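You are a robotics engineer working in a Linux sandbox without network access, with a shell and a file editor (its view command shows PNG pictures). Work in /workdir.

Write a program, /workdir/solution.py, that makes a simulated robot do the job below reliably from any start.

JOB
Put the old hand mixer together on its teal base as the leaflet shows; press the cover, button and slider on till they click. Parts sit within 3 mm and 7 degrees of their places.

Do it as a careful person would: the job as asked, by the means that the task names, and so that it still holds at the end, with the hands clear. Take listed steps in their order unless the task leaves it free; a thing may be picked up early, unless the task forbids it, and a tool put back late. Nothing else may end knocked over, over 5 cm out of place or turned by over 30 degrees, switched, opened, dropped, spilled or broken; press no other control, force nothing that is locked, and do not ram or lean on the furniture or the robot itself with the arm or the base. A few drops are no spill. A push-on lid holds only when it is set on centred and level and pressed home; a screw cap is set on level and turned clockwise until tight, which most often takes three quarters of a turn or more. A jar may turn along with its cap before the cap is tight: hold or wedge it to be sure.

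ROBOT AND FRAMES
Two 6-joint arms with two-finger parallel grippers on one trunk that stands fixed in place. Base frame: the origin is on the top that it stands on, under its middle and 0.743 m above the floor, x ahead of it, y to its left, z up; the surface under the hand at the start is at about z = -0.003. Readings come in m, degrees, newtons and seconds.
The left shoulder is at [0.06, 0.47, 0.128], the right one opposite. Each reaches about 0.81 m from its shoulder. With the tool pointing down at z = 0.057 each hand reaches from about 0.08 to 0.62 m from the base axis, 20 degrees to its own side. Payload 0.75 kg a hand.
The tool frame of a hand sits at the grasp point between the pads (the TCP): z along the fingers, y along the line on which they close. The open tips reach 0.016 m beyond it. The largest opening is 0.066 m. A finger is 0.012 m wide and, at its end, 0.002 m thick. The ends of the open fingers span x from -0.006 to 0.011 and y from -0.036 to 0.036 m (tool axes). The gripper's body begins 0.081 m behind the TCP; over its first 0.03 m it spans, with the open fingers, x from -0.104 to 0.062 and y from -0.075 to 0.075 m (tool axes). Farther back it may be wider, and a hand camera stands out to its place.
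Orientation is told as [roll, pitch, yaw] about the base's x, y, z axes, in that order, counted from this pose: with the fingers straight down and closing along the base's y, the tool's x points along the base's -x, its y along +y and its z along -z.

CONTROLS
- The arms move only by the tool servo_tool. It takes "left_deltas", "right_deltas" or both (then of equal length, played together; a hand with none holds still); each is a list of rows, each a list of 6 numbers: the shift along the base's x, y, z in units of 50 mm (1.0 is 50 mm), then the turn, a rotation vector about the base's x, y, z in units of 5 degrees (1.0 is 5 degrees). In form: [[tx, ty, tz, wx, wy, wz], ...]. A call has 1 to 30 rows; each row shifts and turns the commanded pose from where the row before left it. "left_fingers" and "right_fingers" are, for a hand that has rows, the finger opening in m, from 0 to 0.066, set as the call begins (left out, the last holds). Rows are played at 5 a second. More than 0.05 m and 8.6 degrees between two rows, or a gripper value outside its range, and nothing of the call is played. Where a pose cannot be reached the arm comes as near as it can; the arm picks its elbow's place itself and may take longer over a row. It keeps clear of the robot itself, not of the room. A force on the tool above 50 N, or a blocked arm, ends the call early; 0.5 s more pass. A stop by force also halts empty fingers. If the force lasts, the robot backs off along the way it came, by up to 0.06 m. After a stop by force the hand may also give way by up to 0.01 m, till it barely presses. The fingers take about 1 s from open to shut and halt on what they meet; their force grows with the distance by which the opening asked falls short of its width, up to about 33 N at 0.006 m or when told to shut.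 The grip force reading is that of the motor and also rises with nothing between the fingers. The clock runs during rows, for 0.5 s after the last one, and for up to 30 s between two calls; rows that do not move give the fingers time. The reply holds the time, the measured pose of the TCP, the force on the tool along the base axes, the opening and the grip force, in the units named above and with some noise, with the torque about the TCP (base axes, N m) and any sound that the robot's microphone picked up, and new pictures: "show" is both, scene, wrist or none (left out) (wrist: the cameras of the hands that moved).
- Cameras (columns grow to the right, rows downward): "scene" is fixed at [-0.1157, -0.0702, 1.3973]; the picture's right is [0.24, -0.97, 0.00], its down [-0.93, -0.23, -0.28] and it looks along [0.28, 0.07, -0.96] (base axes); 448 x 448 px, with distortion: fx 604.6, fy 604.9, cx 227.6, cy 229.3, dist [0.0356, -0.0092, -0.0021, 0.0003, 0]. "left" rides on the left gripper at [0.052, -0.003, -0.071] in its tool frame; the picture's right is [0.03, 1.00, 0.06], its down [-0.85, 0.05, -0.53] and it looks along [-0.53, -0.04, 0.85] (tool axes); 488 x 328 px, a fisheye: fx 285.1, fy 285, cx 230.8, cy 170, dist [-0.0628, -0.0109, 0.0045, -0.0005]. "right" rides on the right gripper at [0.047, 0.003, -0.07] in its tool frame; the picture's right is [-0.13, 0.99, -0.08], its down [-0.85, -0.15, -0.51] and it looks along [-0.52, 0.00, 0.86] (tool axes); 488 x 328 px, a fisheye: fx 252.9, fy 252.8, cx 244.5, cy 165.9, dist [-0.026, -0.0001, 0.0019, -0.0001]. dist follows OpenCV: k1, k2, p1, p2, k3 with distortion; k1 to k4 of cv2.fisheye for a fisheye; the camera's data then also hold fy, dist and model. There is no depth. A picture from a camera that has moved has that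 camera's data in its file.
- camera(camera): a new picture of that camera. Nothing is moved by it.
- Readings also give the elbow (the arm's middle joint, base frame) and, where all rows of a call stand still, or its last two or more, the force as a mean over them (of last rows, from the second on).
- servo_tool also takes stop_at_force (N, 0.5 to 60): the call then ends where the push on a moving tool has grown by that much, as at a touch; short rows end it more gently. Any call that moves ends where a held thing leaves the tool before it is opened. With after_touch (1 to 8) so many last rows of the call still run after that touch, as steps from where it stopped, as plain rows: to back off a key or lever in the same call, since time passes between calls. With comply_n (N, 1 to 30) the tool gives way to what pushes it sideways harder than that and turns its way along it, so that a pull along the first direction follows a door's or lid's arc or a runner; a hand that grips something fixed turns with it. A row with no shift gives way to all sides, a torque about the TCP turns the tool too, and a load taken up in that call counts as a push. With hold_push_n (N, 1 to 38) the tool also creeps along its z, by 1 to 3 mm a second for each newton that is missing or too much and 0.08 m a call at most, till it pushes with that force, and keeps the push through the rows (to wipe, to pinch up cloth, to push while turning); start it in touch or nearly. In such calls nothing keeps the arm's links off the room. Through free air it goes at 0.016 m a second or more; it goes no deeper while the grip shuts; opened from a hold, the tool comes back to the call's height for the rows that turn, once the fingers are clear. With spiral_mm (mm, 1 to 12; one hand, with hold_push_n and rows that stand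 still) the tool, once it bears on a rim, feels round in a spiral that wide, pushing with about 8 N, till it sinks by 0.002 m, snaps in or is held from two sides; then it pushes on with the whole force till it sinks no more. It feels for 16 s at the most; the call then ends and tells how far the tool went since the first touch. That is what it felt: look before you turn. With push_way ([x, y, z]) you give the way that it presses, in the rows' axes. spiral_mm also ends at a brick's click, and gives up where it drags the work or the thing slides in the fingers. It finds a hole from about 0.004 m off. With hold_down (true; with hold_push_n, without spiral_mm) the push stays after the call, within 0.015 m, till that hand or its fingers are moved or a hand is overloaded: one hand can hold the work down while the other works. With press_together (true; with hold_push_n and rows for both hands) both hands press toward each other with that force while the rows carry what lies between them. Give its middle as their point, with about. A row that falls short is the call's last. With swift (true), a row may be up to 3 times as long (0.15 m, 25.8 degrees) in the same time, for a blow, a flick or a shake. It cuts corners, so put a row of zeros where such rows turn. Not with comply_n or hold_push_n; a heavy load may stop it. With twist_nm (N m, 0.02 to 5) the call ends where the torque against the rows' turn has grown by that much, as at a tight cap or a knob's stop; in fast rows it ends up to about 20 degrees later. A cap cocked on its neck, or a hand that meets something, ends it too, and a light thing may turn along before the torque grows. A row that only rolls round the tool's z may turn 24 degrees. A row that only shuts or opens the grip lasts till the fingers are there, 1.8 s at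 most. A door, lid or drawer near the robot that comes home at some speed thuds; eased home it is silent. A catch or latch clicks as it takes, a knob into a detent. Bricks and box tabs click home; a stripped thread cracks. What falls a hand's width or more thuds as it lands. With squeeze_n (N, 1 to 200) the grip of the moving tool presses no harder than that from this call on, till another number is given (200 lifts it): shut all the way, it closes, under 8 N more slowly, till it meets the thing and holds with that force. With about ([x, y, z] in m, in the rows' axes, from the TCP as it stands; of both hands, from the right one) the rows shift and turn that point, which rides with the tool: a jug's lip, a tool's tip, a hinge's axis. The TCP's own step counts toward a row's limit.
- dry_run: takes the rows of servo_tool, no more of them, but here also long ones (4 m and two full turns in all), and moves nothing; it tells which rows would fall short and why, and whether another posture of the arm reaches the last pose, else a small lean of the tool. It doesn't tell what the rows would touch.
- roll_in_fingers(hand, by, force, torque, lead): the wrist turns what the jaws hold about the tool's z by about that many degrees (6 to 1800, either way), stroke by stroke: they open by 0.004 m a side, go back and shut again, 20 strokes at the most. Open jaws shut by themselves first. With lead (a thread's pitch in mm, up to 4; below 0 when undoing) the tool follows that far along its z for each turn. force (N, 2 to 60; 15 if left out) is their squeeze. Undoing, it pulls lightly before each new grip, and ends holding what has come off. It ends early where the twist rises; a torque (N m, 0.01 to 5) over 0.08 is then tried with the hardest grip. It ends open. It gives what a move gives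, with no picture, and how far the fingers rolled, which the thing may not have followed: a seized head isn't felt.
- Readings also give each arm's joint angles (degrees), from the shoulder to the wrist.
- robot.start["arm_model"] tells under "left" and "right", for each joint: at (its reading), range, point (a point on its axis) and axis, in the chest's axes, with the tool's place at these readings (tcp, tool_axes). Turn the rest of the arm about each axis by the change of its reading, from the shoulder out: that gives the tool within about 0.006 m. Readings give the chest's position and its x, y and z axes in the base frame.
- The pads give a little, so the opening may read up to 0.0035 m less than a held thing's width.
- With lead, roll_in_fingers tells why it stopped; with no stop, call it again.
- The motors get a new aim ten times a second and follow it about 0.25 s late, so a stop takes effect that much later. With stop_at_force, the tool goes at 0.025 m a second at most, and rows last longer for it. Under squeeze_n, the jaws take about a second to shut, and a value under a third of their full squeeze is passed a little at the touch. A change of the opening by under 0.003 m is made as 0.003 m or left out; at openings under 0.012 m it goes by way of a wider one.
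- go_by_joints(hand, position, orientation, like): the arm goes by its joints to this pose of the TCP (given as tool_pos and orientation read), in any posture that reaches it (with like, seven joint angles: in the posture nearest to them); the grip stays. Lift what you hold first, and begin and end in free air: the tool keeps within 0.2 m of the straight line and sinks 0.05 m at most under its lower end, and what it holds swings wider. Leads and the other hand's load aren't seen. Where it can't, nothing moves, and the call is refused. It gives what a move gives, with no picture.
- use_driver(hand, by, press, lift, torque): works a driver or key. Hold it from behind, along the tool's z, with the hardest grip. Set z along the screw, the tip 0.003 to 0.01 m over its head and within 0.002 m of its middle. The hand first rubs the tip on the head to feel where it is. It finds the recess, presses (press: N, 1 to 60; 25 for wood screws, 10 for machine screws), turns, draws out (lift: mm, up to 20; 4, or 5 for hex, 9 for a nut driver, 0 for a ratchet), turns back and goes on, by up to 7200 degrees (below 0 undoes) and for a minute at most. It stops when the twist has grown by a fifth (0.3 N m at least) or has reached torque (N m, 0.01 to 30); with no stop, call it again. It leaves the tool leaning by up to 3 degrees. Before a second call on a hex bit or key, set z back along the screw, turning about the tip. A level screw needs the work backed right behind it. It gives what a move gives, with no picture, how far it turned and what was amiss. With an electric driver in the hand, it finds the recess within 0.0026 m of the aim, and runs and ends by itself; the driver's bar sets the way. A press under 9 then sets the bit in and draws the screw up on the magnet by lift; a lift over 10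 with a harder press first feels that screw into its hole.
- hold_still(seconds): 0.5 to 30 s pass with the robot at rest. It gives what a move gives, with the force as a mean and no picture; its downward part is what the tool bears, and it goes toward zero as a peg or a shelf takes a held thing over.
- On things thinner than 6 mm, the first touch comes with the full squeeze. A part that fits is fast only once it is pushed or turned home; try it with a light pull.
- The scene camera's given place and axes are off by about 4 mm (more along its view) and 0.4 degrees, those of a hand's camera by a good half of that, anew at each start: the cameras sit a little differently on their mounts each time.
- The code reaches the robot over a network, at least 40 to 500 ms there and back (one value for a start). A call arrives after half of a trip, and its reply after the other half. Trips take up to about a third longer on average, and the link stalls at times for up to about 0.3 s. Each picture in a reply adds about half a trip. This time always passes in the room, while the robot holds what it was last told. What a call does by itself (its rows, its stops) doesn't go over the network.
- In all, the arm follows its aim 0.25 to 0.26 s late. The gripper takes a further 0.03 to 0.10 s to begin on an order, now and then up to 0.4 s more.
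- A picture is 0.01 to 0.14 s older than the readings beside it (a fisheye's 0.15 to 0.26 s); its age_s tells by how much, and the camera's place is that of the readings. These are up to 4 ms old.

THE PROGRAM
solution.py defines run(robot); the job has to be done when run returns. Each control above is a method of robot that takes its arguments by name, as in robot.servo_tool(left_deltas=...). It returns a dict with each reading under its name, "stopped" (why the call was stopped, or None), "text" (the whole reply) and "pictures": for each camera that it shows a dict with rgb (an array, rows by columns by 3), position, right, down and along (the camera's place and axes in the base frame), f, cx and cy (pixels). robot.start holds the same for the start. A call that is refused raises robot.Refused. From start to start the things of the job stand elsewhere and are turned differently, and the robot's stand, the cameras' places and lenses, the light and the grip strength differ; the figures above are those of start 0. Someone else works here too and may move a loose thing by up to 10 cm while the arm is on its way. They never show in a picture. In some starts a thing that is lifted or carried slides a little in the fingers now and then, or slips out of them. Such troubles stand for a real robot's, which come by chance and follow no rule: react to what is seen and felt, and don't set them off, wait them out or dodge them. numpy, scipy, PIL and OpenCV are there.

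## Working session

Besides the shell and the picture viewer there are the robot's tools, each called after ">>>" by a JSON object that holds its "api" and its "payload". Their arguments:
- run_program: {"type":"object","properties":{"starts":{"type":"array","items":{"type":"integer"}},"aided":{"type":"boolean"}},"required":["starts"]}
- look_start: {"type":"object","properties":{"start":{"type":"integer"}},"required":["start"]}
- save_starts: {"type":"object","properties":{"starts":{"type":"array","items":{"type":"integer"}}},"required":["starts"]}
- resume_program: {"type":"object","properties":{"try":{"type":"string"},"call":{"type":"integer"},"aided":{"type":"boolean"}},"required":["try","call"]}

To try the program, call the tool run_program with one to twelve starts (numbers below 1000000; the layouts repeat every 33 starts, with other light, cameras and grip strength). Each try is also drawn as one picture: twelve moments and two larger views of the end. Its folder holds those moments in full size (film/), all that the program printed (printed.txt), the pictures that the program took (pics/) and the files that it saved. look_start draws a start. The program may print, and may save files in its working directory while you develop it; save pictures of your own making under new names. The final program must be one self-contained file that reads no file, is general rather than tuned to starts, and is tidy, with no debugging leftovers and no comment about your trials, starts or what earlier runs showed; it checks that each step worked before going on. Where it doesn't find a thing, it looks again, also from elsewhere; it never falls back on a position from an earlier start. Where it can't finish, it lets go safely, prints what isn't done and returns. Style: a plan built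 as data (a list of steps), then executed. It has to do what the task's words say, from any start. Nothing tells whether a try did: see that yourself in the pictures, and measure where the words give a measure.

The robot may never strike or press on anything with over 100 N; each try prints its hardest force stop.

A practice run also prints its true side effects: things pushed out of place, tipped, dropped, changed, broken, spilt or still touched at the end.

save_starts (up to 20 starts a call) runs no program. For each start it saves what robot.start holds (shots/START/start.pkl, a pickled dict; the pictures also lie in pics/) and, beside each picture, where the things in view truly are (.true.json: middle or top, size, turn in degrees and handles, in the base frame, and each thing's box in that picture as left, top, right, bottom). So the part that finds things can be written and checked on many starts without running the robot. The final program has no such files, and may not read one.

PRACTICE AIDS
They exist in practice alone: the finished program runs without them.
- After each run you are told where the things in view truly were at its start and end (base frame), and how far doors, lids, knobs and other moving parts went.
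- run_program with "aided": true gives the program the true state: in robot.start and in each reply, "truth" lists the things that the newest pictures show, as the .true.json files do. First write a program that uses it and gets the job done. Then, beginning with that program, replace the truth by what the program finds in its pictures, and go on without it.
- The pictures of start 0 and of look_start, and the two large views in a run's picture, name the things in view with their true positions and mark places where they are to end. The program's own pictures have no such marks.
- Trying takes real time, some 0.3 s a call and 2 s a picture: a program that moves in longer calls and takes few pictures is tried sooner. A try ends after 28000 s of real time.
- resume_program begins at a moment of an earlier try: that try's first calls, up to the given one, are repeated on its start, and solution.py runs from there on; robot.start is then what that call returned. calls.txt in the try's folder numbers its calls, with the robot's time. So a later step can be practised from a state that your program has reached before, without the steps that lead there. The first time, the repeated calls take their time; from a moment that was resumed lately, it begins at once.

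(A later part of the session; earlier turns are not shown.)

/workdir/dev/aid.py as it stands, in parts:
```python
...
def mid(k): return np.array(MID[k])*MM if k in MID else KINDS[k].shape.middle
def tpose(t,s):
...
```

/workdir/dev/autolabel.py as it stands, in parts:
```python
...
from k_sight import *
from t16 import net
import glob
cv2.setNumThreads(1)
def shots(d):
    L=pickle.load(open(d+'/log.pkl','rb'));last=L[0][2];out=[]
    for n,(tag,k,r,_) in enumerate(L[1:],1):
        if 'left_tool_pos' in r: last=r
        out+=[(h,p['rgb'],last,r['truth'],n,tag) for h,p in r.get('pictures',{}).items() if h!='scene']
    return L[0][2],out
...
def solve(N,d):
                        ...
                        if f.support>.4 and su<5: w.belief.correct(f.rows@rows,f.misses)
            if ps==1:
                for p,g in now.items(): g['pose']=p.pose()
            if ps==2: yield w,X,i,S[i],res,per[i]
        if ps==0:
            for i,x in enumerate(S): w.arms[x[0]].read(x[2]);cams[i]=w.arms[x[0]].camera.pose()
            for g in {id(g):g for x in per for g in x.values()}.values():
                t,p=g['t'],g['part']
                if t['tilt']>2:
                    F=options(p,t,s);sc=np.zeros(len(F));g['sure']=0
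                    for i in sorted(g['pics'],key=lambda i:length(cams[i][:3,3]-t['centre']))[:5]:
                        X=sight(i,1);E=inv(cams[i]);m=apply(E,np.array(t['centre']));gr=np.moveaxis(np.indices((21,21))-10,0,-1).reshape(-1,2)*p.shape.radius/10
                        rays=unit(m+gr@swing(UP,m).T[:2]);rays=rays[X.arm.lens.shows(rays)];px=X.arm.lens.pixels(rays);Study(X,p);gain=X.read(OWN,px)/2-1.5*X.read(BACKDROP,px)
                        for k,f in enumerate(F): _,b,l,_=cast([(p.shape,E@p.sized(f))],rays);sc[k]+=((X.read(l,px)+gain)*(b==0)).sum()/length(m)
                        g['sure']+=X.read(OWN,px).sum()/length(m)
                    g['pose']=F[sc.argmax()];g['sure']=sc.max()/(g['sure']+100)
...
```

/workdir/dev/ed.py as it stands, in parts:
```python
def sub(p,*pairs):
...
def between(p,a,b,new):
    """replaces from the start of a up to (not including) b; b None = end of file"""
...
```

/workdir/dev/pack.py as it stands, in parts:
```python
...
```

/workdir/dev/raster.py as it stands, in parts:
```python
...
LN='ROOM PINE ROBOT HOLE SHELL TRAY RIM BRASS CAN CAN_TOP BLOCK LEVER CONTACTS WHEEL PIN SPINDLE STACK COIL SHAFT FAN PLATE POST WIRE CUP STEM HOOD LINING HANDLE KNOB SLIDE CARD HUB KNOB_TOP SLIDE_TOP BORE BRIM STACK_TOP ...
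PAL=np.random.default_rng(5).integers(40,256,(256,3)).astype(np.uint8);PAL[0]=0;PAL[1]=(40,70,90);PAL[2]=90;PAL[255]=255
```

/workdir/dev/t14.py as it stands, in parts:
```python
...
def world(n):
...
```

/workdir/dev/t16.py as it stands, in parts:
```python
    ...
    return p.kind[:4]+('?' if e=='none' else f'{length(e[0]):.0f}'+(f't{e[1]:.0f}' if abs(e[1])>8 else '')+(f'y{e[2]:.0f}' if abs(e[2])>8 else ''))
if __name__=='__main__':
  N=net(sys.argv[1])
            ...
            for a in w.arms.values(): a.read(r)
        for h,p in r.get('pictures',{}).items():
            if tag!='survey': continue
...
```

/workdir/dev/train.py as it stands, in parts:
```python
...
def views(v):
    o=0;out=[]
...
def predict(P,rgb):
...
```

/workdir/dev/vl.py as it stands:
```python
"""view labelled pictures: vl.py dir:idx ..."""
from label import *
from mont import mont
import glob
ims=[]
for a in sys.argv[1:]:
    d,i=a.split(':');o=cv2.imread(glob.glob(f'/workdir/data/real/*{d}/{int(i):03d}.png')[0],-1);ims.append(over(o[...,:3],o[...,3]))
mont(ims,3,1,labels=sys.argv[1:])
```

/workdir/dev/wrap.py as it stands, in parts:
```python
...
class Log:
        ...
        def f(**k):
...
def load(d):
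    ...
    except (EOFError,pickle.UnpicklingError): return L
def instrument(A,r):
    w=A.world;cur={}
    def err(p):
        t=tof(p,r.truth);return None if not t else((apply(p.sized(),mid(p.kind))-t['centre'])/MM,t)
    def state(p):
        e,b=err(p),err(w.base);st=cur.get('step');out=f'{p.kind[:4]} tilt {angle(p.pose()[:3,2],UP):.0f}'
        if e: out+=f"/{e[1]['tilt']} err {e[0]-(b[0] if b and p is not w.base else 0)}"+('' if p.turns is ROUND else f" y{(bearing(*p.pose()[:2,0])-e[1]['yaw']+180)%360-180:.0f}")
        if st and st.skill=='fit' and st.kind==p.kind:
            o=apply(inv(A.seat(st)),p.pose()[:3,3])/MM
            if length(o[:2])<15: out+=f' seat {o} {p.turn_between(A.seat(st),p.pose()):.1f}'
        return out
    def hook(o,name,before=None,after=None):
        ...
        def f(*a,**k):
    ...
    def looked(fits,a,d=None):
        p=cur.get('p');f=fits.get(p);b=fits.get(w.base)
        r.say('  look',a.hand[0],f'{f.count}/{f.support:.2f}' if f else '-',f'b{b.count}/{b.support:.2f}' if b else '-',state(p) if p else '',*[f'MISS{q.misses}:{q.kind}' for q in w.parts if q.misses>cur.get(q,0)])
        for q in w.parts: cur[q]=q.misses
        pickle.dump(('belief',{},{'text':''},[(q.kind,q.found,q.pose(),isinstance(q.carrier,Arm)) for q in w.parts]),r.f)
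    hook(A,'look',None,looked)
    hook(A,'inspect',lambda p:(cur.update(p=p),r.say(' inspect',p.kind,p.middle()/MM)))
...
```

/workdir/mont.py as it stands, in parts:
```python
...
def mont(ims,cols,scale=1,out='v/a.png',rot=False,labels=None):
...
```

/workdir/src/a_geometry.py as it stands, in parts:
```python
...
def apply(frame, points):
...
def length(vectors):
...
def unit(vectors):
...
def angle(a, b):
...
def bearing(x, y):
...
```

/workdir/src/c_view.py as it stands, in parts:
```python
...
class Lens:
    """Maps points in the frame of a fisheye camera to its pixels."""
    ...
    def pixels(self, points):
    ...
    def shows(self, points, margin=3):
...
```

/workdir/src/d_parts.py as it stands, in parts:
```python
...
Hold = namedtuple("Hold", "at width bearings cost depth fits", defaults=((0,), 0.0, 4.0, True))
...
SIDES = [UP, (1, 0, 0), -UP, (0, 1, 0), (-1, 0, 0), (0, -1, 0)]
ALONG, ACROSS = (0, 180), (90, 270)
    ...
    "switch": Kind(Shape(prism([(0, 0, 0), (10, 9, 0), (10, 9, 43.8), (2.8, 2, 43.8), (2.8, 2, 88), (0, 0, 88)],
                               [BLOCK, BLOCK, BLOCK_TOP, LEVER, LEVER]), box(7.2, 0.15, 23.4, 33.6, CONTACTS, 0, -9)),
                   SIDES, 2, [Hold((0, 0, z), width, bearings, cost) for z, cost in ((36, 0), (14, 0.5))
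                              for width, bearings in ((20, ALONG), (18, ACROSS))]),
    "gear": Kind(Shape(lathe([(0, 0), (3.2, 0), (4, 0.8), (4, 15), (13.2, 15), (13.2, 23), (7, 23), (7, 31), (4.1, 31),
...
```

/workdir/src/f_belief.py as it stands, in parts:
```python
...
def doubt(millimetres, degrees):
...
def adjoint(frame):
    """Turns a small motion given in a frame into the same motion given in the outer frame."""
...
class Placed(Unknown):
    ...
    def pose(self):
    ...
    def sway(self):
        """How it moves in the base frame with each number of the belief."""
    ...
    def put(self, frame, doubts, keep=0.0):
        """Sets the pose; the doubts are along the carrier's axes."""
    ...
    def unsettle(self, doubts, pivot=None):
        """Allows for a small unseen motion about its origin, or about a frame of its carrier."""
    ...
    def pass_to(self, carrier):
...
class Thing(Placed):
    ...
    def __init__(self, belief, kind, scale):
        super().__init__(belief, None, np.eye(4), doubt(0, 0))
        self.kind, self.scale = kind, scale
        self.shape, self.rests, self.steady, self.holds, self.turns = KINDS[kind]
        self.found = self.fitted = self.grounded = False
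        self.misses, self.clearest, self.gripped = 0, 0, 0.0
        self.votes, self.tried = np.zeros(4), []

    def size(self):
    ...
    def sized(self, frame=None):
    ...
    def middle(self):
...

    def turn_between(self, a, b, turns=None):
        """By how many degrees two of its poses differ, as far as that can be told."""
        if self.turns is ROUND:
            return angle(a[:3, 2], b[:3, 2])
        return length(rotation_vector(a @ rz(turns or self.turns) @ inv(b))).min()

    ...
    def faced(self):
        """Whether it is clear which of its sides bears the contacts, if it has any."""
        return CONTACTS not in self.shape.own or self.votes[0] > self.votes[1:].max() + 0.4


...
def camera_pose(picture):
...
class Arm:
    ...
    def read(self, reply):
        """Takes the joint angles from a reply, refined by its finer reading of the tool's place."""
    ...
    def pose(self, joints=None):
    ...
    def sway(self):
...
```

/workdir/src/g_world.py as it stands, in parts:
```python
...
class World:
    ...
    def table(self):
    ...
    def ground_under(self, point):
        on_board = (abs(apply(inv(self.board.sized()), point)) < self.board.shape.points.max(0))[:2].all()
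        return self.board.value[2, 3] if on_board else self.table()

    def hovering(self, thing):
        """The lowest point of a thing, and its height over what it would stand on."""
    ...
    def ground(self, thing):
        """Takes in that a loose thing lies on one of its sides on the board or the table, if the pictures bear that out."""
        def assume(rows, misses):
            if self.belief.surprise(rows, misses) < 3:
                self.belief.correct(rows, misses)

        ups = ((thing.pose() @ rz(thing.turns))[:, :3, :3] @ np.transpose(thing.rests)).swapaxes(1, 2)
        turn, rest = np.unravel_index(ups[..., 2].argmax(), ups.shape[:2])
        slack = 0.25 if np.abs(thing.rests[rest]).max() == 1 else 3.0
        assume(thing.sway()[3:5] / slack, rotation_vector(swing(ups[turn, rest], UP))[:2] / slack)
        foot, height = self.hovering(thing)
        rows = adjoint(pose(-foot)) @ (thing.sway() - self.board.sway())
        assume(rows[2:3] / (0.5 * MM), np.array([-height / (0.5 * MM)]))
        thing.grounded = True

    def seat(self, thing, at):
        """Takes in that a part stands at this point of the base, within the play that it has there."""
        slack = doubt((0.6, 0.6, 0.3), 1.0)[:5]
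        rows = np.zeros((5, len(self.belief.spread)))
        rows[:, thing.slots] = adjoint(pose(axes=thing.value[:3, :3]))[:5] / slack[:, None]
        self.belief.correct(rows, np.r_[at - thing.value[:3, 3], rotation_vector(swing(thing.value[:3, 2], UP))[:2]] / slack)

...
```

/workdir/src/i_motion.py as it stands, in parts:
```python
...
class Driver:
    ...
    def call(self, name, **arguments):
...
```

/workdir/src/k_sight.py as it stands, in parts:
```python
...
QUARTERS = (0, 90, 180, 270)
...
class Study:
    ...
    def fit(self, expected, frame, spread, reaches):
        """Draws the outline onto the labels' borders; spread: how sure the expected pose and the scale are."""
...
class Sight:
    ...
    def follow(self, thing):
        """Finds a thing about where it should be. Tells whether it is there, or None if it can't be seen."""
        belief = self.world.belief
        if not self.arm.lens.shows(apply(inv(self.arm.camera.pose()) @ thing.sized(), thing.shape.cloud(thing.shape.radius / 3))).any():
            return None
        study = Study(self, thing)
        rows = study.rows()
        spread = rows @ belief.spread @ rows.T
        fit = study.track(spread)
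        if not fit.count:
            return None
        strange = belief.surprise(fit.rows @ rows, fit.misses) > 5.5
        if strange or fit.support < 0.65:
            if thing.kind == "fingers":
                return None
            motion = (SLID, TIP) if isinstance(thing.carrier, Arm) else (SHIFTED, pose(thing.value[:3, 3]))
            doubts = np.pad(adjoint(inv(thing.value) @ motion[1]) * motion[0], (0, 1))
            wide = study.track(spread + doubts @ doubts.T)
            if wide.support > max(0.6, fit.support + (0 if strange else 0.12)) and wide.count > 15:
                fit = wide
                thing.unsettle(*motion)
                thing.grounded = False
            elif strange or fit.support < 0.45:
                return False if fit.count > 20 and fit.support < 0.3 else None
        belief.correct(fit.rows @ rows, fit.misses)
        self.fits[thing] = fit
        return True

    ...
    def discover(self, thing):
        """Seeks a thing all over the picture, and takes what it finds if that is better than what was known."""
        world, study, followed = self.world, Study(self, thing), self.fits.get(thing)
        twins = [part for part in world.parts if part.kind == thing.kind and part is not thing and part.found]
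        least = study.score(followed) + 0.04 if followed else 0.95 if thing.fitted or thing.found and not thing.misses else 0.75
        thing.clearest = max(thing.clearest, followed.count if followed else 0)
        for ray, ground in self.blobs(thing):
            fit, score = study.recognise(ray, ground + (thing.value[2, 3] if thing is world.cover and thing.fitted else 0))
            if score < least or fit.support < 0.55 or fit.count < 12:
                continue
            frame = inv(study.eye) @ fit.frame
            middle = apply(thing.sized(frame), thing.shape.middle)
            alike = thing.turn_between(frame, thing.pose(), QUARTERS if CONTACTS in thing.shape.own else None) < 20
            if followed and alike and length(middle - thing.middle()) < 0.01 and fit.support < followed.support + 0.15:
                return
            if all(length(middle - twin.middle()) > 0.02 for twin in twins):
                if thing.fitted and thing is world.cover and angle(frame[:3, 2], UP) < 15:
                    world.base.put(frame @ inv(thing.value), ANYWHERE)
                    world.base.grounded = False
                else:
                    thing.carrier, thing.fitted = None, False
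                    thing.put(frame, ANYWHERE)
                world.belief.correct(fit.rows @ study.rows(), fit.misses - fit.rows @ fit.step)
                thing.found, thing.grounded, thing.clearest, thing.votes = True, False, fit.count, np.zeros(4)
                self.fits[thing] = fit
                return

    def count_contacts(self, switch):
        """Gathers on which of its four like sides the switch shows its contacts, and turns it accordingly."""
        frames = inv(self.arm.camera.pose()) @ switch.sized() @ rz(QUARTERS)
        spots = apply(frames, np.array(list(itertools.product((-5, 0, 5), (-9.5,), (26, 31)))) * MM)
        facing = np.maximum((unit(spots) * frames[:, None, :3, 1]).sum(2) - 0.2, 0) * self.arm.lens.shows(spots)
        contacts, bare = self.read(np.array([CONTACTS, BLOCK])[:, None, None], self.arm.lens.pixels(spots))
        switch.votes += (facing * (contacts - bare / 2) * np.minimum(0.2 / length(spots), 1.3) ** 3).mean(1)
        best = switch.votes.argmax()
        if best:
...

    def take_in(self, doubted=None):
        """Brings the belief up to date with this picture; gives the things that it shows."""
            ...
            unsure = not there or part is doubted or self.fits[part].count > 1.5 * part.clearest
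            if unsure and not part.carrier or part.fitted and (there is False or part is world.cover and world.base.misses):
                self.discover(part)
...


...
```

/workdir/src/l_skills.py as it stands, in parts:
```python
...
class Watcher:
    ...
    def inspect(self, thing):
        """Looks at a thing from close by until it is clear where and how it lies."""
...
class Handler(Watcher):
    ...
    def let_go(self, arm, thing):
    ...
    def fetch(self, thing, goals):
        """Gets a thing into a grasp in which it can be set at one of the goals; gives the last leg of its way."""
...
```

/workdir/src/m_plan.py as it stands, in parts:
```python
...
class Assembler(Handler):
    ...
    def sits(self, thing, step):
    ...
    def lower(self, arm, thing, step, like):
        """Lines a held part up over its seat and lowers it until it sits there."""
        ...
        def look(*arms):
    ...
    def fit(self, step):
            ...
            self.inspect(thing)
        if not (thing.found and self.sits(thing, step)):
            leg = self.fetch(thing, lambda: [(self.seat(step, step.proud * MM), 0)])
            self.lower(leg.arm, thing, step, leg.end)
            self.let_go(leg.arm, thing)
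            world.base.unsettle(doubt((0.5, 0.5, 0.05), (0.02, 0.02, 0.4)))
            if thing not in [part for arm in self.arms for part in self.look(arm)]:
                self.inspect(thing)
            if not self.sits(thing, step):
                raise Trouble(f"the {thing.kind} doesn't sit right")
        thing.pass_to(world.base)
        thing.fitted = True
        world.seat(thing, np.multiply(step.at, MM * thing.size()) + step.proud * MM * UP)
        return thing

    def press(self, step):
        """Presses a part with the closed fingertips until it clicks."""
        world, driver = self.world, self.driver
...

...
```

```bash
cd /workdir && cut -c1-130 runs/019_start110/trace.txt | sed -n 1,100p
```

```text
#0 == survey table cpu 0
#28 scale 0.976 boar[-0.1  1.6  0. ] leaf base[1.4 2.7 0. ]
#28 == place base cpu 6
#28  inspect base [ 298.4 -107.3   29. ]
#30   look r 224/0.86 b224/0.86 base tilt 0/0 err [ 1.8  2.2 -0.8] y1 MISS1:gear
#30  inspect base [ 298.8 -107.8   28.2]
#32   look r 270/0.86 b270/0.86 base tilt 0/0 err [ 1.6  2.4 -0.9] y1
#32  take right ((-5, -37, 22), 5.5) lean 0 0 
#34   look r 174/0.77 b174/0.77 base tilt 0/0 err [ 1.   2.  -1.1] y1
#37   look r 146/0.74 b146/0.74 base tilt 0/0 err [ 0.7  2.3 -1.1] y1
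#42   look r 110/0.70 b110/0.70 base tilt 1/0 err [ 0.9  2.3 -0.7] y1
#42   open -0.7
#42  put_down
#44   look r 115/0.65 b115/0.65 base tilt 0/0 err [ 0.   2.6 -0.6] y0
#46   glide lag [ 0.3 -0.   0.6]
#46  let_go
#49   look r 161/0.82 b161/0.82 base tilt 0/0 err [-0.5  2.7 -0.9] y-0 MISS1:bridge
#49  inspect base [277.5 -23.3  28.1]
#52   look r 297/0.87 b297/0.87 base tilt 0/0 err [-0.8  2.3 -0.8] y0 MISS1:cover
#52 == fit capacitor cpu 8
#52  inspect capacitor [ 172.3 -149.6   30.9]
#54   look r 75/0.89 b22/0.71 capa tilt 0/0 err [ 2.3 -4.2  0.7]
#54  take right ((0, 0, 28), 16) lean 0 0 
#56   look r 69/0.93 b174/0.71 capa tilt 0/0 err [ 1.2 -2.6  1.4]
#59   look r 76/0.93 b135/0.70 capa tilt 0/0 err [ 1.3 -2.3  1.2]
#64   look r 85/0.87 b108/0.71 capa tilt 1/0 err [ 1.1 -2.8  1.6]
#64   open -1.7
#64  lower
#66   look r 83/0.92 b196/0.79 capa tilt 0/0 err [ 0.4 -0.5 -0. ] seat [ 0.5  1.1 34.6] 0.3
#69   look l 52/0.67 b147/0.77 capa tilt 0/1 err [ 0.4 -1.4  0.5] seat [-0.2 -0.7 21.2] 0.5
#72   look l 28/0.88 b189/0.58 capa tilt 0/1 err [ 0.6 -1.3  0.6] seat [-0.1 -0.6 21.3] 0.6
#73   look r 84/0.94 b186/0.71 capa tilt 1/1 err [ 0.6 -1.3  0.4] seat [-0.1 -0.5 21.1] 0.8 MISS1:slider
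#78   glide lag [-0.1 -0.4  1. ]
#79   glide lag [ 0.1 -0.   1.1]
#80   look l 10/0.67 b168/0.62 capa tilt 1/0 err [ 0.4 -1.6  0.5] seat [-0.4 -0.2  0.1] 0.4
#81   look r 68/0.91 b157/0.57 capa tilt 1/0 err [ 0.7 -1.5  0.7] seat [-0.1 -0.1  0.3] 0.6
#81  let_go
#84   look l 28/0.91 b195/0.63 capa tilt 0/0 err [ 0.5 -1.2  1. ] seat [-0.4  0.3  0.6] 0.2
#85   look r 53/0.97 b210/0.78 capa tilt 0/0 err [ 0.8 -1.3  0.9] seat [-0.1  0.3  0.6] 0.2
#85 == fit switch cpu 14
#85  inspect switch [347.8 313.6  56.6]
#89   look l 130/0.77 - swit tilt 0/0 err [-2.6  1.5 -0.2] y1
#91   look l 101/0.72 b20/0.92 swit tilt 0/0 err [-2.8  1.6 -0.2] y1
#93   look l 101/0.74 b177/0.59 swit tilt 0/0 err [-3.1  1.6 -0.2] y1
#95   look l 112/0.65 - swit tilt 0/0 err [-3.2  1.8 -0.2] y1
#97   look l 102/0.77 - swit tilt 0/0 err [-3.1  1.7 -0.1] y179
#99   look l 113/0.64 - swit tilt 0/0 err [-3.6  2.1 -0.1] y-0
#101   look l 107/0.78 - swit tilt 0/0 err [-3.   1.7 -0. ] y2 MISS1:cover
#101  take left ((0, 0, 36), 18) lean 0 0 
#103   look l 88/0.68 - swit tilt 0/0 err [-2.7  1.4 -0.1] y2
#106   look l 131/0.80 - swit tilt 0/0 err [-2.6  1.4 -0.3] y1
#113   look l 126/0.67 - swit tilt 1/0 err [-2.2  1.5 -0.2] y0
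#113   open -1.0
#113  lower
#115   look l 120/0.60 b153/0.88 swit tilt 1/1 err [ 1.1 -0.5 -1.6] y1 seat [-0.6 -0.5 38.7] 1.5
#118   look r - b163/0.59 swit tilt 0/2 err [ 1.5 -0.  -0.6] y1 seat [-0.5  0.9 18.7] 0.4 MISS1:slider
#121   look r 136/0.58 b200/0.82 swit tilt 1/2 err [ 1.5 -0.2 -0.1] y1 seat [-0.1  0.7 19.2] 0.6 MISS2:cover
#122   look l 134/0.62 b151/0.85 swit tilt 1/2 err [ 1.6 -0.4 -0.2] y1 seat [ 0.1  0.5 19.1] 0.5
#124   glide lag [-0.2 -0.3  2.6]
#125   look r 119/0.59 b203/0.80 swit tilt 1/2 err [ 1.7 -1.3 -0.5] y1 seat [ 0.2 -0.5 15.8] 0.5
#126   look l 127/0.53 b149/0.84 swit tilt 2/2 err [ 1.3 -1.4 -0.5] y1 seat [ 0.7 -0.4 15.9] 1.6
#127   glide lag [-0.7  0.7 -1.7]
#134   glide lag [-0.1 -0.8 -0.8]
#135   glide lag [ 0.3 -0.4  0.1]
#136   look r - b203/0.80 swit tilt 0/0 err [ 1.  -0.7 -1.2] y2 seat [ 1.3  0.2 -0.9] 0.2
#137   look l 116/0.52 b148/0.81 swit tilt 1/0 err [ 1.4 -0.8 -1.2] y1 seat [ 0.8  0.2 -0.9] 1.1
#137  let_go
#140   look l 71/0.62 b201/0.83 swit tilt 7/0 err [ 0.6 -0.6 -3. ] y2 seat [ 5.7 -0.2 -2.4] 6.7
#141   look r - b224/0.78 swit tilt 7/0 err [ 0.6 -0.7 -3. ] y2 seat [ 5.7 -0.3 -2.4] 6.7 MISS1:motor
#141 TROUBLE fit the switch doesn't sit right
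#141  free_hands
#146 == fit switch cpu 22
#146  inspect switch [253.7   0.1  57.5]
#148   look l 78/0.62 b222/0.82 swit tilt 0/0 err [ 0.6 -2.9 -3.8] y-1 seat [ 1.1 -1.8 -3.6] 1.6
#151   look r 91/0.59 b192/0.80 swit tilt 0/0 err [-1.6 -2.2 -3.7] y-1 seat [-1.3 -1.4 -3.4] 1.2
#154   look r - b228/0.79 swit tilt 0/0 err [-1.6 -2.3 -3.7] y-1 seat [-1.3 -1.5 -3.4] 1.2 MISS1:switch
#157   look r 111/0.68 b167/0.81 swit tilt 0/0 err [-2.   3.5 -2.3] y-2 seat [-2.5  4.1 -2. ] 2.2
#157  inspect switch [251.5   4.1  58.5]
#160   look l 91/0.73 b223/0.82 swit tilt 10/0 err [-1.1 -4.1 -2.7] y-174 seat [ -1.4 -10.8  -1.8] 174.9
#163   look r - b238/0.73 swit tilt 10/0 err [-1.1 -4.1 -2.7] y-174 seat [ -1.4 -10.8  -1.8] 174.9 MISS1:switch
#165   look r - b237/0.79 swit tilt 10/0 err [-1.1 -4.1 -2.7] y-174 seat [ -1.4 -10.7  -1.7] 174.9 MISS2:switch
#167   look r - b284/0.81 swit tilt 10/0 err [-1.2 -4.1 -2.6] y-174 seat [ -1.4 -10.7  -1.7] 174.9
#169   look r - b294/0.78 swit tilt 10/0 err [-1.2 -4.1 -2.7] y-174 seat [ -1.4 -10.7  -1.7] 175.0
#171   look r - b171/0.70 swit tilt 10/1 err [62.6 35.3 -2.1] y173
#175   look l 59/0.70 b214/0.60 swit tilt 0/0 err [-2.7 -7.1 -3.8] y-1 seat [-3.4 -6.8 -3.6] 2.0 MISS1:cover
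#178   look r - b229/0.76 swit tilt 0/0 err [-2.8 -7.1 -3.8] y-1 seat [-3.5 -6.8 -3.6] 2.1
#180   look r - b232/0.69 swit tilt 0/0 err [-2.8 -7.1 -3.9] y-1 seat [-3.5 -6.7 -3.6] 2.1
#182   look r 91/0.57 b236/0.76 swit tilt 0/0 err [ 1.8 -2.9 -4.1] y70 seat [ 1.8 -3.2 -3.9] 69.0
#184   look r 72/0.70 b219/0.83 swit tilt 0/0 err [ -6.8  10.1 -15.1] y-177 seat [ -5.6  10.5 -14.9] 177.9
#186   look r - b225/0.78 swit tilt 0/0 err [ -6.8  10.1 -15.2] y-177 seat [ -5.6  10.6 -15. ] 177.9 MISS1:switch
#188   look r - b193/0.81 swit tilt 0/0 err [ -6.8  10.1 -15.2] y-177 seat [ -5.6  10.5 -15. ] 177.9 MISS2:switch
#188 TROUBLE inspect the switch can't be made out
#188  free_hands
#191 == fit switch cpu 29
#191  inspect switch [183.1 -28.8  45.5]
#193   look r - b250/0.73 swit tilt 0/0 err [ -6.8  10.1 -15.2] y-177 seat [ -5.7  10.6 -15. ] 177.9
#195   look r 82/0.67 b254/0.77 swit tilt 3/0 err [ 0.6  1.8 -3.4] y-177 seat [ 1.3  4.  -3.1] 178.1 MISS1:motor
#197   look r 69/0.60 b241/0.80 swit tilt 0/0 err [-0.6  2.3 -4.1] y178 seat [-0.1  2.2 -3.9] 176.8
#199   look r - b252/0.87 swit tilt 0/0 err [-0.6  2.3 -4.1] y178 seat [-0.1  2.2 -3.9] 176.9
#202   look r - b240/0.82 swit tilt 0/0 err [-0.6  2.3 -4.1] y178 seat [-0.1  2.2 -3.9] 176.9 MISS1:switch MISS1:spring
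```

```bash
cd /workdir && cat dev/t16.py | head -12; cat > dev/vn.py <<'E'
"""view picture + net labels of a logged run: vn.py weights run call[:x,y,half] ..."""
from raster import *
from wrap import load
import train,glob
from mont import mont
def calls(d):
    L=[x for x in load(d) if x[0]!='belief'];return L
if __name__=='__main__':
    P=train.views(np.load(sys.argv[1]));L=calls(glob.glob(f'/workdir/runs/{sys.argv[2]}')[0]);ims=[]
    for a in sys.argv[3:]:
        n,*c=a.split(':');rgb=list(L[int(n)][2]['pictures'].values())[0]['rgb'];lab=cv2.resize(train.predict(P,rgb),None,fx=2,fy=2).argmax(2)
        if c:
            ls=[LN.index(x) for x in c[0].split(',')];y,x=np.median(np.argwhere(np.isin(lab,ls)),0);k=int(c[1]) if c[1:] else 200;f=lambda im:cv2.resize(cv2.getRectSubPix(np.ascontiguousarray(im),(k,k),(float(int(x)),float(int(y)))),(330,330))
        else: f=lambda im:im[:,60:-60]
        ims.append(np.r_[f(rgb[...,::-1]),f(PAL[lab])])
    mont(ims,4,1,labels=sys.argv[3:])
E
python3 dev/vn.py data/w2.npy 019_start100 113:BLOCK 115:BLOCK 117:BLOCK 120:BLOCK 155:LEVER 156:BLOCK 211:BLOCK 213:BLOCK
```

```text
"""replay a logged run through perception. usage: t16.py weights rundir [verbose]"""
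from aid import *
from k_sight import *
import train,glob
def net(path):
    N=Labeller.__new__(Labeller);N.layers=train.views(np.load(path));return N
def err(p,T):
    t=tof(p,T)
    if not t: return 'none'
    tilt=angle(p.pose()[:3,2],UP);c=apply(p.sized(),mid(p.kind));y=(bearing(*p.pose()[:2,0])-t['yaw']+180)%360-180
    if p.turns is ALONG: y=(y+90)%180-90
    return (c-t['centre'])/MM,tilt-t['tilt'],0 if p.turns is ROUND else y
```

View /workdir/v/a.png

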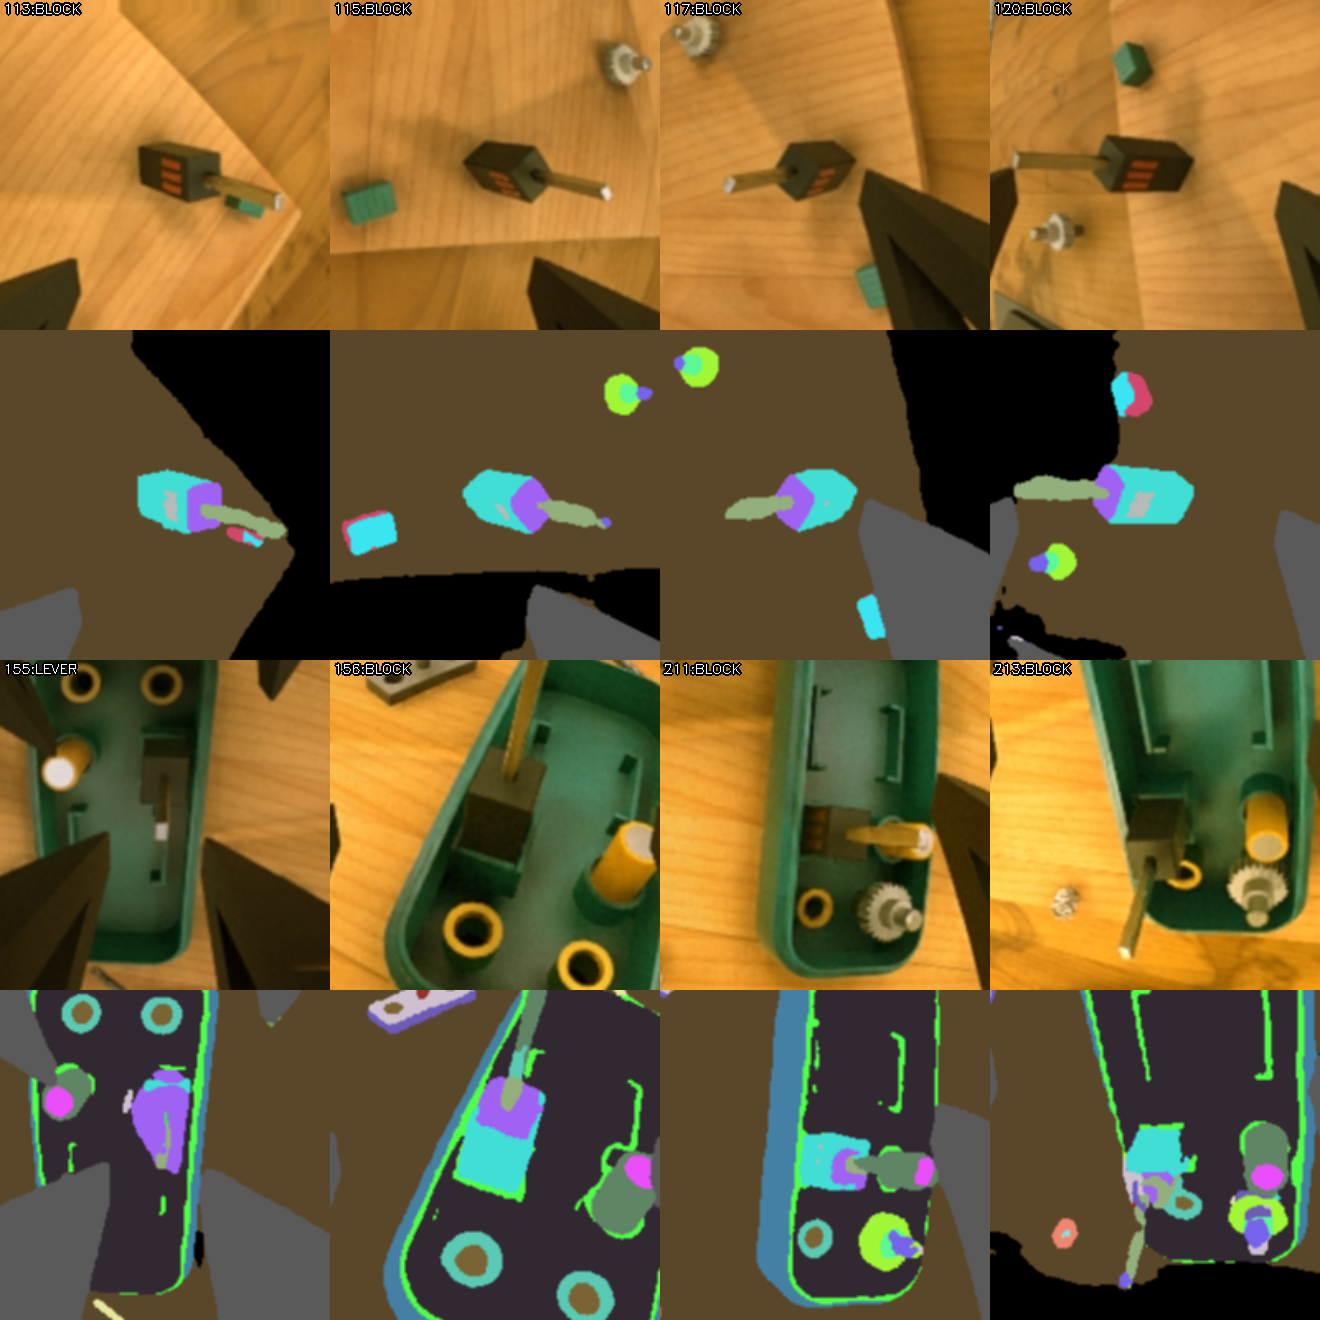

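```bash
cd /workdir && cat > /tmp/a.py <<'E'
import sys;sys.path.insert(0,'/workdir/dev')
from vn import *
ims=[];lab=[]
for run,ns in(('110',(89,91,93,95,97,99,101,121)),('100',(113,120,136,140,209,211,217,220,222,224))):
  L=calls(f'/workdir/runs/019_start{run}')
  for n in ns:
    r=L[n][2];p=list(r['pictures'].values())[0];t=[t for t in r['truth'] if 'switch' in t['name']][0];C=camera_pose(p);T=tpose(t,.95)
    m=apply(inv(C)@T,np.array([0,0,.035]));px=Lens(p).pixels(m);k=int(.04/length(m)*600);e=apply(inv(T),C[:3,3])
    ims.append(cv2.resize(cv2.getRectSubPix(np.ascontiguousarray(p['rgb'][...,::-1]),(k,k),px),(210,210),interpolation=cv2.INTER_CUBIC));lab.append(f'{run} {n} az {bearing(e[0],e[1]):.0f}')
mont([(255*(i/255)**.6).astype(np.uint8) for i in ims],6,1,labels=lab)
E
python3 /tmp/a.py
```

```text
(no output)
```

View /workdir/v/a.png

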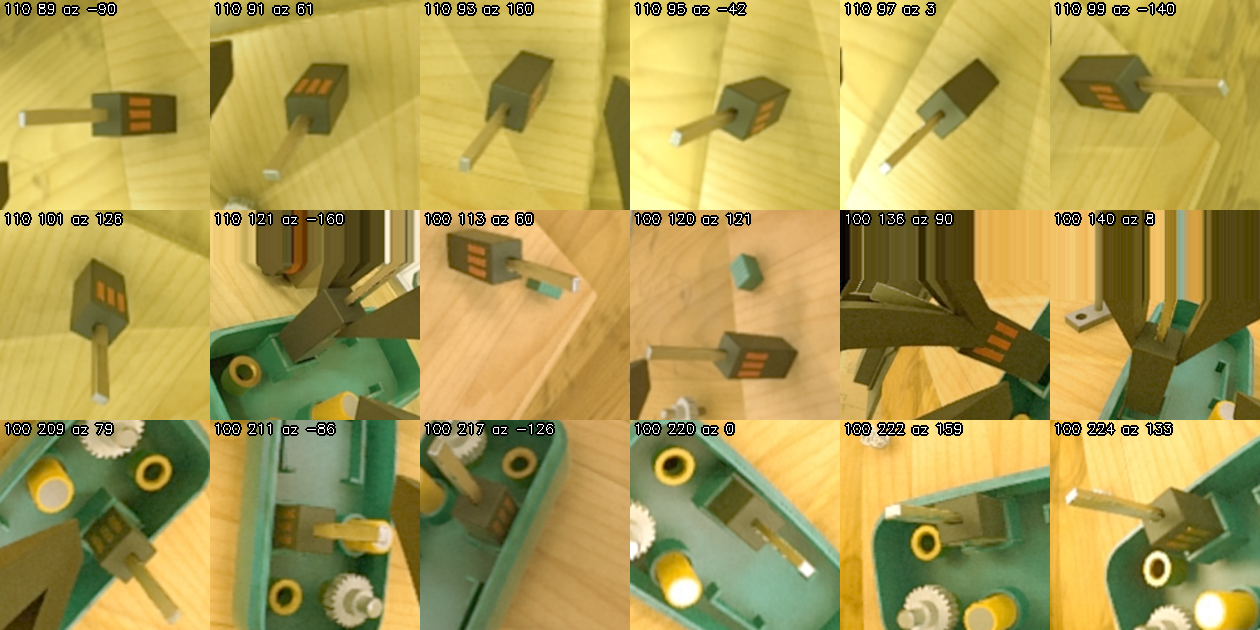

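```bash
cd /workdir && cat > /tmp/e.py <<'E'
import sys;sys.path.insert(0,'/workdir/dev')
from ed import *
sub('d_parts.py',('''[BLOCK, BLOCK, BLOCK_TOP, LEVER, LEVER]), box(7.2, 0.15, 23.4, 33.6, CONTACTS, 0, -9)),''','''[BLOCK, BLOCK, BLOCK_TOP, LEVER, LEVER]),
                         *(box(7.2, 0.15, 23.4, 33.6, CONTACTS, 0, y) for y in (-9, 9))),'''),
 ('''                   SIDES, 2, [Hold((0, 0, z), width, bearings, cost) for z, cost in ((36, 0), (14, 0.5))
                              for width, bearings in ((20, ALONG), (18, ACROSS))]),''','''                   SIDES[:4], 2, [Hold((0, 0, z), width, (way,), cost) for z, cost in ((36, 0), (14, 0.5))
                                  for width, way in ((20, 0), (18, 90))], ALONG),'''))
sub('f_belief.py',('''        self.misses, self.clearest, self.gripped = 0, 0, 0.0
        self.votes, self.tried = np.zeros(4), []''','''        self.misses, self.clearest, self.gripped, self.votes, self.tried = 0, 0, 0.0, 0.0, []'''),
 ('''which of its sides bears the contacts, if it has any."""
        return CONTACTS not in self.shape.own or self.votes[0] > self.votes[1:].max() + 0.4''','''which of its sides bear the contacts, if it has any."""
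        return CONTACTS not in self.shape.own or self.votes > 0.3'''))
between('k_sight.py','        """Gathers on which of its four like sides','    def take_in','''        """Gathers on which two of its four like sides the switch shows its contacts, and turns it accordingly."""
        frames = inv(self.arm.camera.pose()) @ switch.sized() @ rz(QUARTERS)
        spots = apply(frames, np.array(list(itertools.product((-5, 0, 5), (-9.5,), (26, 31)))) * MM)
        facing = np.maximum((unit(spots) * frames[:, None, :3, 1]).sum(2) - 0.2, 0) * self.arm.lens.shows(spots)
        contacts, bare = self.read(np.array([CONTACTS, BLOCK])[:, None, None], self.arm.lens.pixels(spots))
        switch.votes += (facing * (contacts - bare / 2) * np.minimum(0.2 / length(spots), 1.3) ** 3).mean(1) @ [1, -1, 1, -1]
        if switch.votes < 0:
            switch.put(switch.pose() @ rz(90), doubt(1.5, 3))
            switch.votes, switch.grounded = -switch.votes, False

''')
sub('k_sight.py',('True, False, fit.count, np.zeros(4)','True, False, fit.count, 0.0'),
 ('''            if followed and alike and length(middle - thing.middle()) < 0.01 and fit.support < followed.support + 0.15:
                return''','''            if alike and length(middle - thing.middle()) < 0.01 and followed and fit.support < followed.support + 0.15:
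                return
            if thing.fitted and thing is not world.cover and length(middle - thing.middle()) < 0.02:
                return'''),
 ('''if unsure and not part.carrier or part.fitted and (there is False or part is world.cover and world.base.misses):''','''if unsure and not part.carrier or part.fitted and (part.misses > 2 or part is world.cover and world.base.misses):'''),
 ('''        if strange or fit.support < 0.65:
            if thing.kind == "fingers":
                return None
            motion''','''        if thing.kind == "fingers" or thing.fitted:
            if strange or fit.support < 0.6:
                return False if fit.count > 20 and fit.support < 0.2 else None
        elif strange or fit.support < 0.65:
            motion'''))
sub('g_world.py',('''        foot, height = self.hovering(thing)
        rows = adjoint(pose(-foot)) @ (thing.sway() - self.board.sway())
        assume(rows[2:3] / (0.5 * MM), np.array([-height / (0.5 * MM)]))
''','''        foot, height = self.hovering(thing)
        rows = adjoint(pose(-foot)) @ (thing.sway() - self.board.sway())
        if thing is self.base or not self.base.covers(foot):
            assume(rows[2:3] / (0.5 * MM), np.array([-height / (0.5 * MM)]))
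'''),
 ('''        on_board = (abs(apply(inv(self.board.sized()), point)) < self.board.shape.points.max(0))[:2].all()
        return self.board.value[2, 3] if on_board else self.table()''','''        return self.board.value[2, 3] if self.board.covers(point) else self.table()'''))
sub('f_belief.py',('''    def turn_between(''','''    def covers(self, point):
        """Whether a point lies over or under it."""
        return (abs(apply(inv(self.sized()), point)) < self.shape.points.max(0))[:2].all()

    def turn_between('''))
between('m_plan.py','        if not (thing.found and self.sits(thing, step)):','    def press','''        if not (thing.found and self.sits(thing, step)):
            leg = self.fetch(thing, lambda: [(self.seat(step, step.proud * MM), 0)])
            self.lower(leg.arm, thing, step, leg.end)
            self.let_go(leg.arm, thing)
            world.base.unsettle(doubt((0.5, 0.5, 0.05), (0.02, 0.02, 0.4)))
        world.seat(thing, np.multiply(step.at, MM * thing.size()) + step.proud * MM * UP)
        if not any(thing in self.look(arm) for arm in self.arms):
            try:
                self.inspect(thing)
            except Trouble:
                thing.pass_to(None)
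                thing.found = thing.fitted = False
                raise
        return thing

''')
sub('g_world.py',('''        slack = doubt((0.6, 0.6, 0.3), 1.0)[:5]
''','''        thing.pass_to(self.base)
        thing.fitted, slack = True, doubt((0.6, 0.6, 0.3), 1.0)[:5]
'''))
sub('/workdir/dev/wrap.py',('''        pickle.dump(('belief',{},{'text':''},[(q.kind,q.found,q.pose(),isinstance(q.carrier,Arm)) for q in w.parts]),r.f)
    hook(A,'look',None,looked)''','''        pickle.dump(('belief',{},{'text':'','snap':cur['snap'],'n':r.n,'doubted':d and w.parts.index(d)},[(q.kind,q.found,q.pose(),isinstance(q.carrier,Arm)) for q in w.parts]),r.f)
    hook(A,'look',lambda *a:cur.update(snap=snapshot(w)),looked)'''),
 ('def instrument(A,r):','''FLAGS='found fitted grounded misses clearest gripped votes'.split()
def snapshot(w):
    C=[None,w.base,*w.arms.values()]
    return pickle.dumps((w.belief.spread,[u.value for u in w.belief.unknowns],[(C.index(p.carrier),[getattr(p,f) for f in FLAGS]) for p in(*w.parts,w.board,w.leaflet)],[(a.joints,a.opening,a.seen_at) for a in w.arms.values()]))
def restore(w,s):
    C=[None,w.base,*w.arms.values()];w.belief.spread,vals,P,A=pickle.loads(s)
    for u,v in zip(w.belief.unknowns,vals): u.value=v
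    for p,(c,fl) in zip((*w.parts,w.board,w.leaflet),P): p.carrier=C[c];p.__dict__.update(zip(FLAGS,fl))
    for a,x in zip(w.arms.values(),A): a.joints,a.opening,a.seen_at=x
    return w
def instrument(A,r):'''),
 ("f\" y{(bearing(*p.pose()[:2,0])-e[1]['yaw']+180)%360-180:.0f}\"","f\" y{(bearing(*p.pose()[:2,0])-e[1]['yaw']+90)%(360/len(p.turns))-90:.0f}\""))
sub('/workdir/dev/autolabel.py',('''    L=pickle.load(open(d+'/log.pkl','rb'));last=L[0][2];out=[]
    for n,(tag,k,r,_) in enumerate(L[1:],1):
        if 'left_tool_pos' in r: last=r
        out+=[(h,p['rgb'],last,r['truth'],n,tag) for h,p in r.get('pictures',{}).items() if h!='scene']''','''    L=load(d);last=L[0][2];out=[]
    for n,(tag,k,r,b) in enumerate(L[1:],1):
        if 'left_tool_pos' in r: last=r
        if tag=='belief': out[-1][6]=b
        out+=[[h,p['rgb'],last,r['truth'],n,tag,[]] for h,p in r.get('pictures',{}).items() if h!='scene']'''),
 ('from t16 import net','from t16 import net\nfrom wrap import load'),
 ('''                if t['tilt']>2:
                    F=options''','''                B=[b[2] for i in g['pics'] for b in S[i][6] if b[0]==p.kind and b[1] and(b[3] or t['tilt']<12) and length(apply(b[2],mid(p.kind)*s)-t['centre'])<.009 and abs(angle(b[2][:3,2],UP)-t['tilt'])<3]
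                if B and t['tilt']>0: g['pose']=pose(t['centre'],B[-1][:3,:3])@pose(-mid(p.kind)*s);g['sure']=1
                elif t['tilt']>2:
                    F=options'''))
E
python3 /tmp/e.py
(time python3 dev/autolabel.py data/w2.npy runs/019_start100 runs/018_start10[23] runs/018_start114 runs/018_start121) 2>&1 | cut -c1-200 &
python3 dev/autolabel.py data/w2.npy runs/019_start110 runs/018_start12[346] runs/018_start131 2>&1 | cut -c1-200; wait; ls data/real
```

```text
019_start110 138 support [28.3 70.8 89.6] surprise [1.4 2.1 2.7] unsure 0 / 802 [-0.5 -0.4  0.   1.9  0.9 -0.5] [-0.2 -0.2  0.1  0.4 -1.8 -2. ]
018_start123 59 support [33.1 72.  87.4] surprise [1.4 2.2 3. ] unsure 10 / 281 [ 0.  -0.7  0.4  0.2 -0.4 -0.5] [ 0.5  0.3 -0.1 -1.7 -1.7 -0.6]
018_start124 63 support [23.9 66.1 86.4] surprise [1.4 2.1 3.1] unsure 0 / 300 [-1.2  0.1  0.   3.7  2.3 -0.5] [ 0.2 -0.4  0.3 -0.9 -2.1  2.8]
018_start126 63 support [ 8.3 66.4 89.6] surprise [1.4 2.2 2.9] unsure 27 / 278 [ 0.1  0.1 -0.1 -0.2  0.8  0.4] [ 0.5 -0.2  0.5 -1.2 -0.3 -0.9]
018_start131 61 support [13.5 64.  85. ] surprise [1.5 2.1 2.9] unsure 9 / 281 [ 0.6  0.4  0.1 -2.1  2.   3. ] [-0.2 -0.1  0.   0.7 -0.5  0.9]
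019_start100 152 support [27.7 71.2 88.9] surprise [1.5 2.2 2.8] unsure 0 / 814 [-1.6  0.1  0.2  5.9 -0.   0. ] [ 0.6 -0.1 -0.9 -1.6  2.2  4.4]
018_start102 63 support [33.5 67.1 84.4] surprise [1.5 2.2 3. ] unsure 0 / 311 [-0.7 -0.1 -0.2  2.4 -1.8 -4.4] [-0.1  0.   0.3  0.6 -0.1 -1.5]
018_start103 63 support [33.  67.4 86.8] surprise [1.5 2.2 3.1] unsure 0 / 284 [ 0.6 -0.3  0.1 -1.4 -3.3 -1.4] [-0.4 -0.   0.3  1.2 -0.5 -0. ]
018_start114 62 support [30.9 73.5 87.6] surprise [1.5 2.3 2.9] unsure 0 / 299 [ 1.1  0.4  0.  -3.3  1.8  2.2] [ 0.6  0.2 -0.4 -1.7  1.1 -0.7]
018_start121 62 support [ 9.2 68.7 86.9] surprise [1.4 2.1 3.1] unsure 0 / 306 [-0.6 -0.5  0.5  2.1  0.7 -1.8] [ 0.3  0.3  0.1 -1.   0.7 -2.7]

real	1m56.433s
user	1m54.253s
sys	0m0.382s
007_start12
011_start24
011_start32
011_start5
018_start102
018_start103
018_start114
018_start121
018_start123
018_start124
018_start126
018_start131
019_start100
019_start110
s13
```

```bash
cd /workdir && (python3 dev/autolabel.py data/w2.npy runs/007_start12 runs/011_start* 2>&1 | cut -c1-100 &) ; python3 dev/label.py; sleep 20; python3 dev/vl.py start100:45 start100:47 start100:48 start100:51 start100:56 start100:58 start100:62 start110:40 start110:47
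```

```text
007_start12 21 support [49.3 66.7 82.5] surprise [1.2 1.5 2. ] unsure 0 / 70 [ 0.4 -0.1 -0.  -1.5 -0
011_start24 8 support [ 7.  62.9 88. ] surprise [1.5 2.  2.4] unsure 4 / 22 [0. 0. 0. 0. 0. 0.] [ 0.
011_start32 9 support [ 0.  64.1 95.9] surprise [1.2 2.3 2.4] unsure 3 / 21 [ 0.7 -0.2 -0.  -2.   2.
011_start5 9 support [24.7 62.8 75.3] surprise [1.2 1.9 2.1] unsure 0 / 19 [-0.7  0.2 -0.3  2.6  2.1
```

View /workdir/v/a.png

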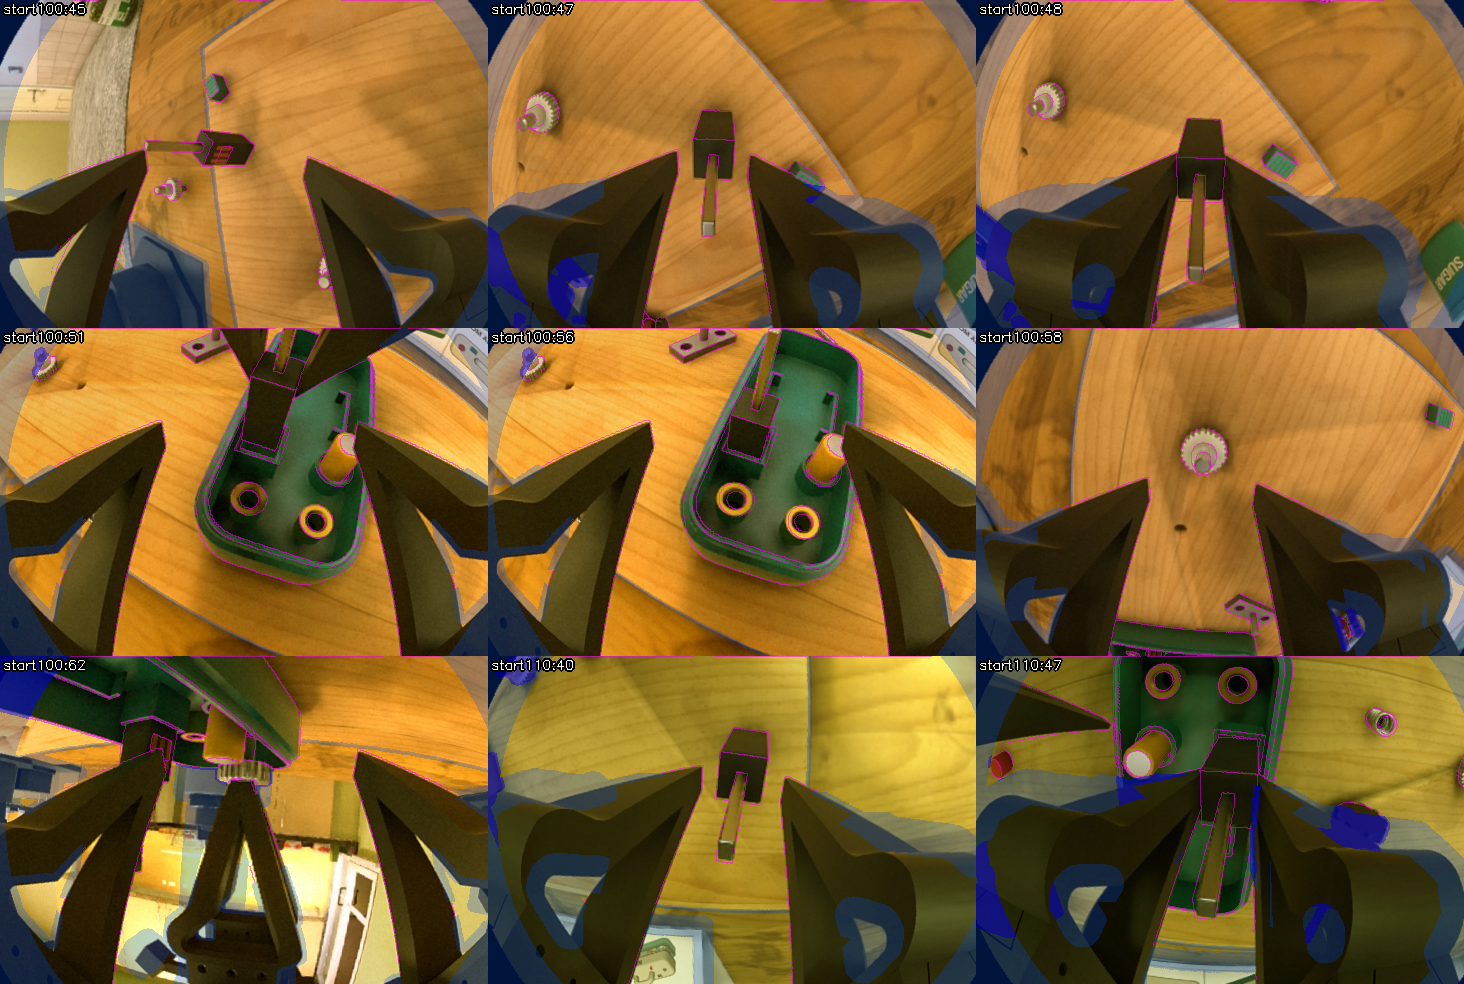

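```bash
cd /workdir && timeout 575 python3 dev/train.py data/w3.npy 4500 0.004 data/w2.npy 0.65 | tail -2 && cd dev && python3 pack.py ../data/w3.npy
```

```text
2000 [0.71 0.4 ] 303
3000 [0.663 0.359] 456
203372
```

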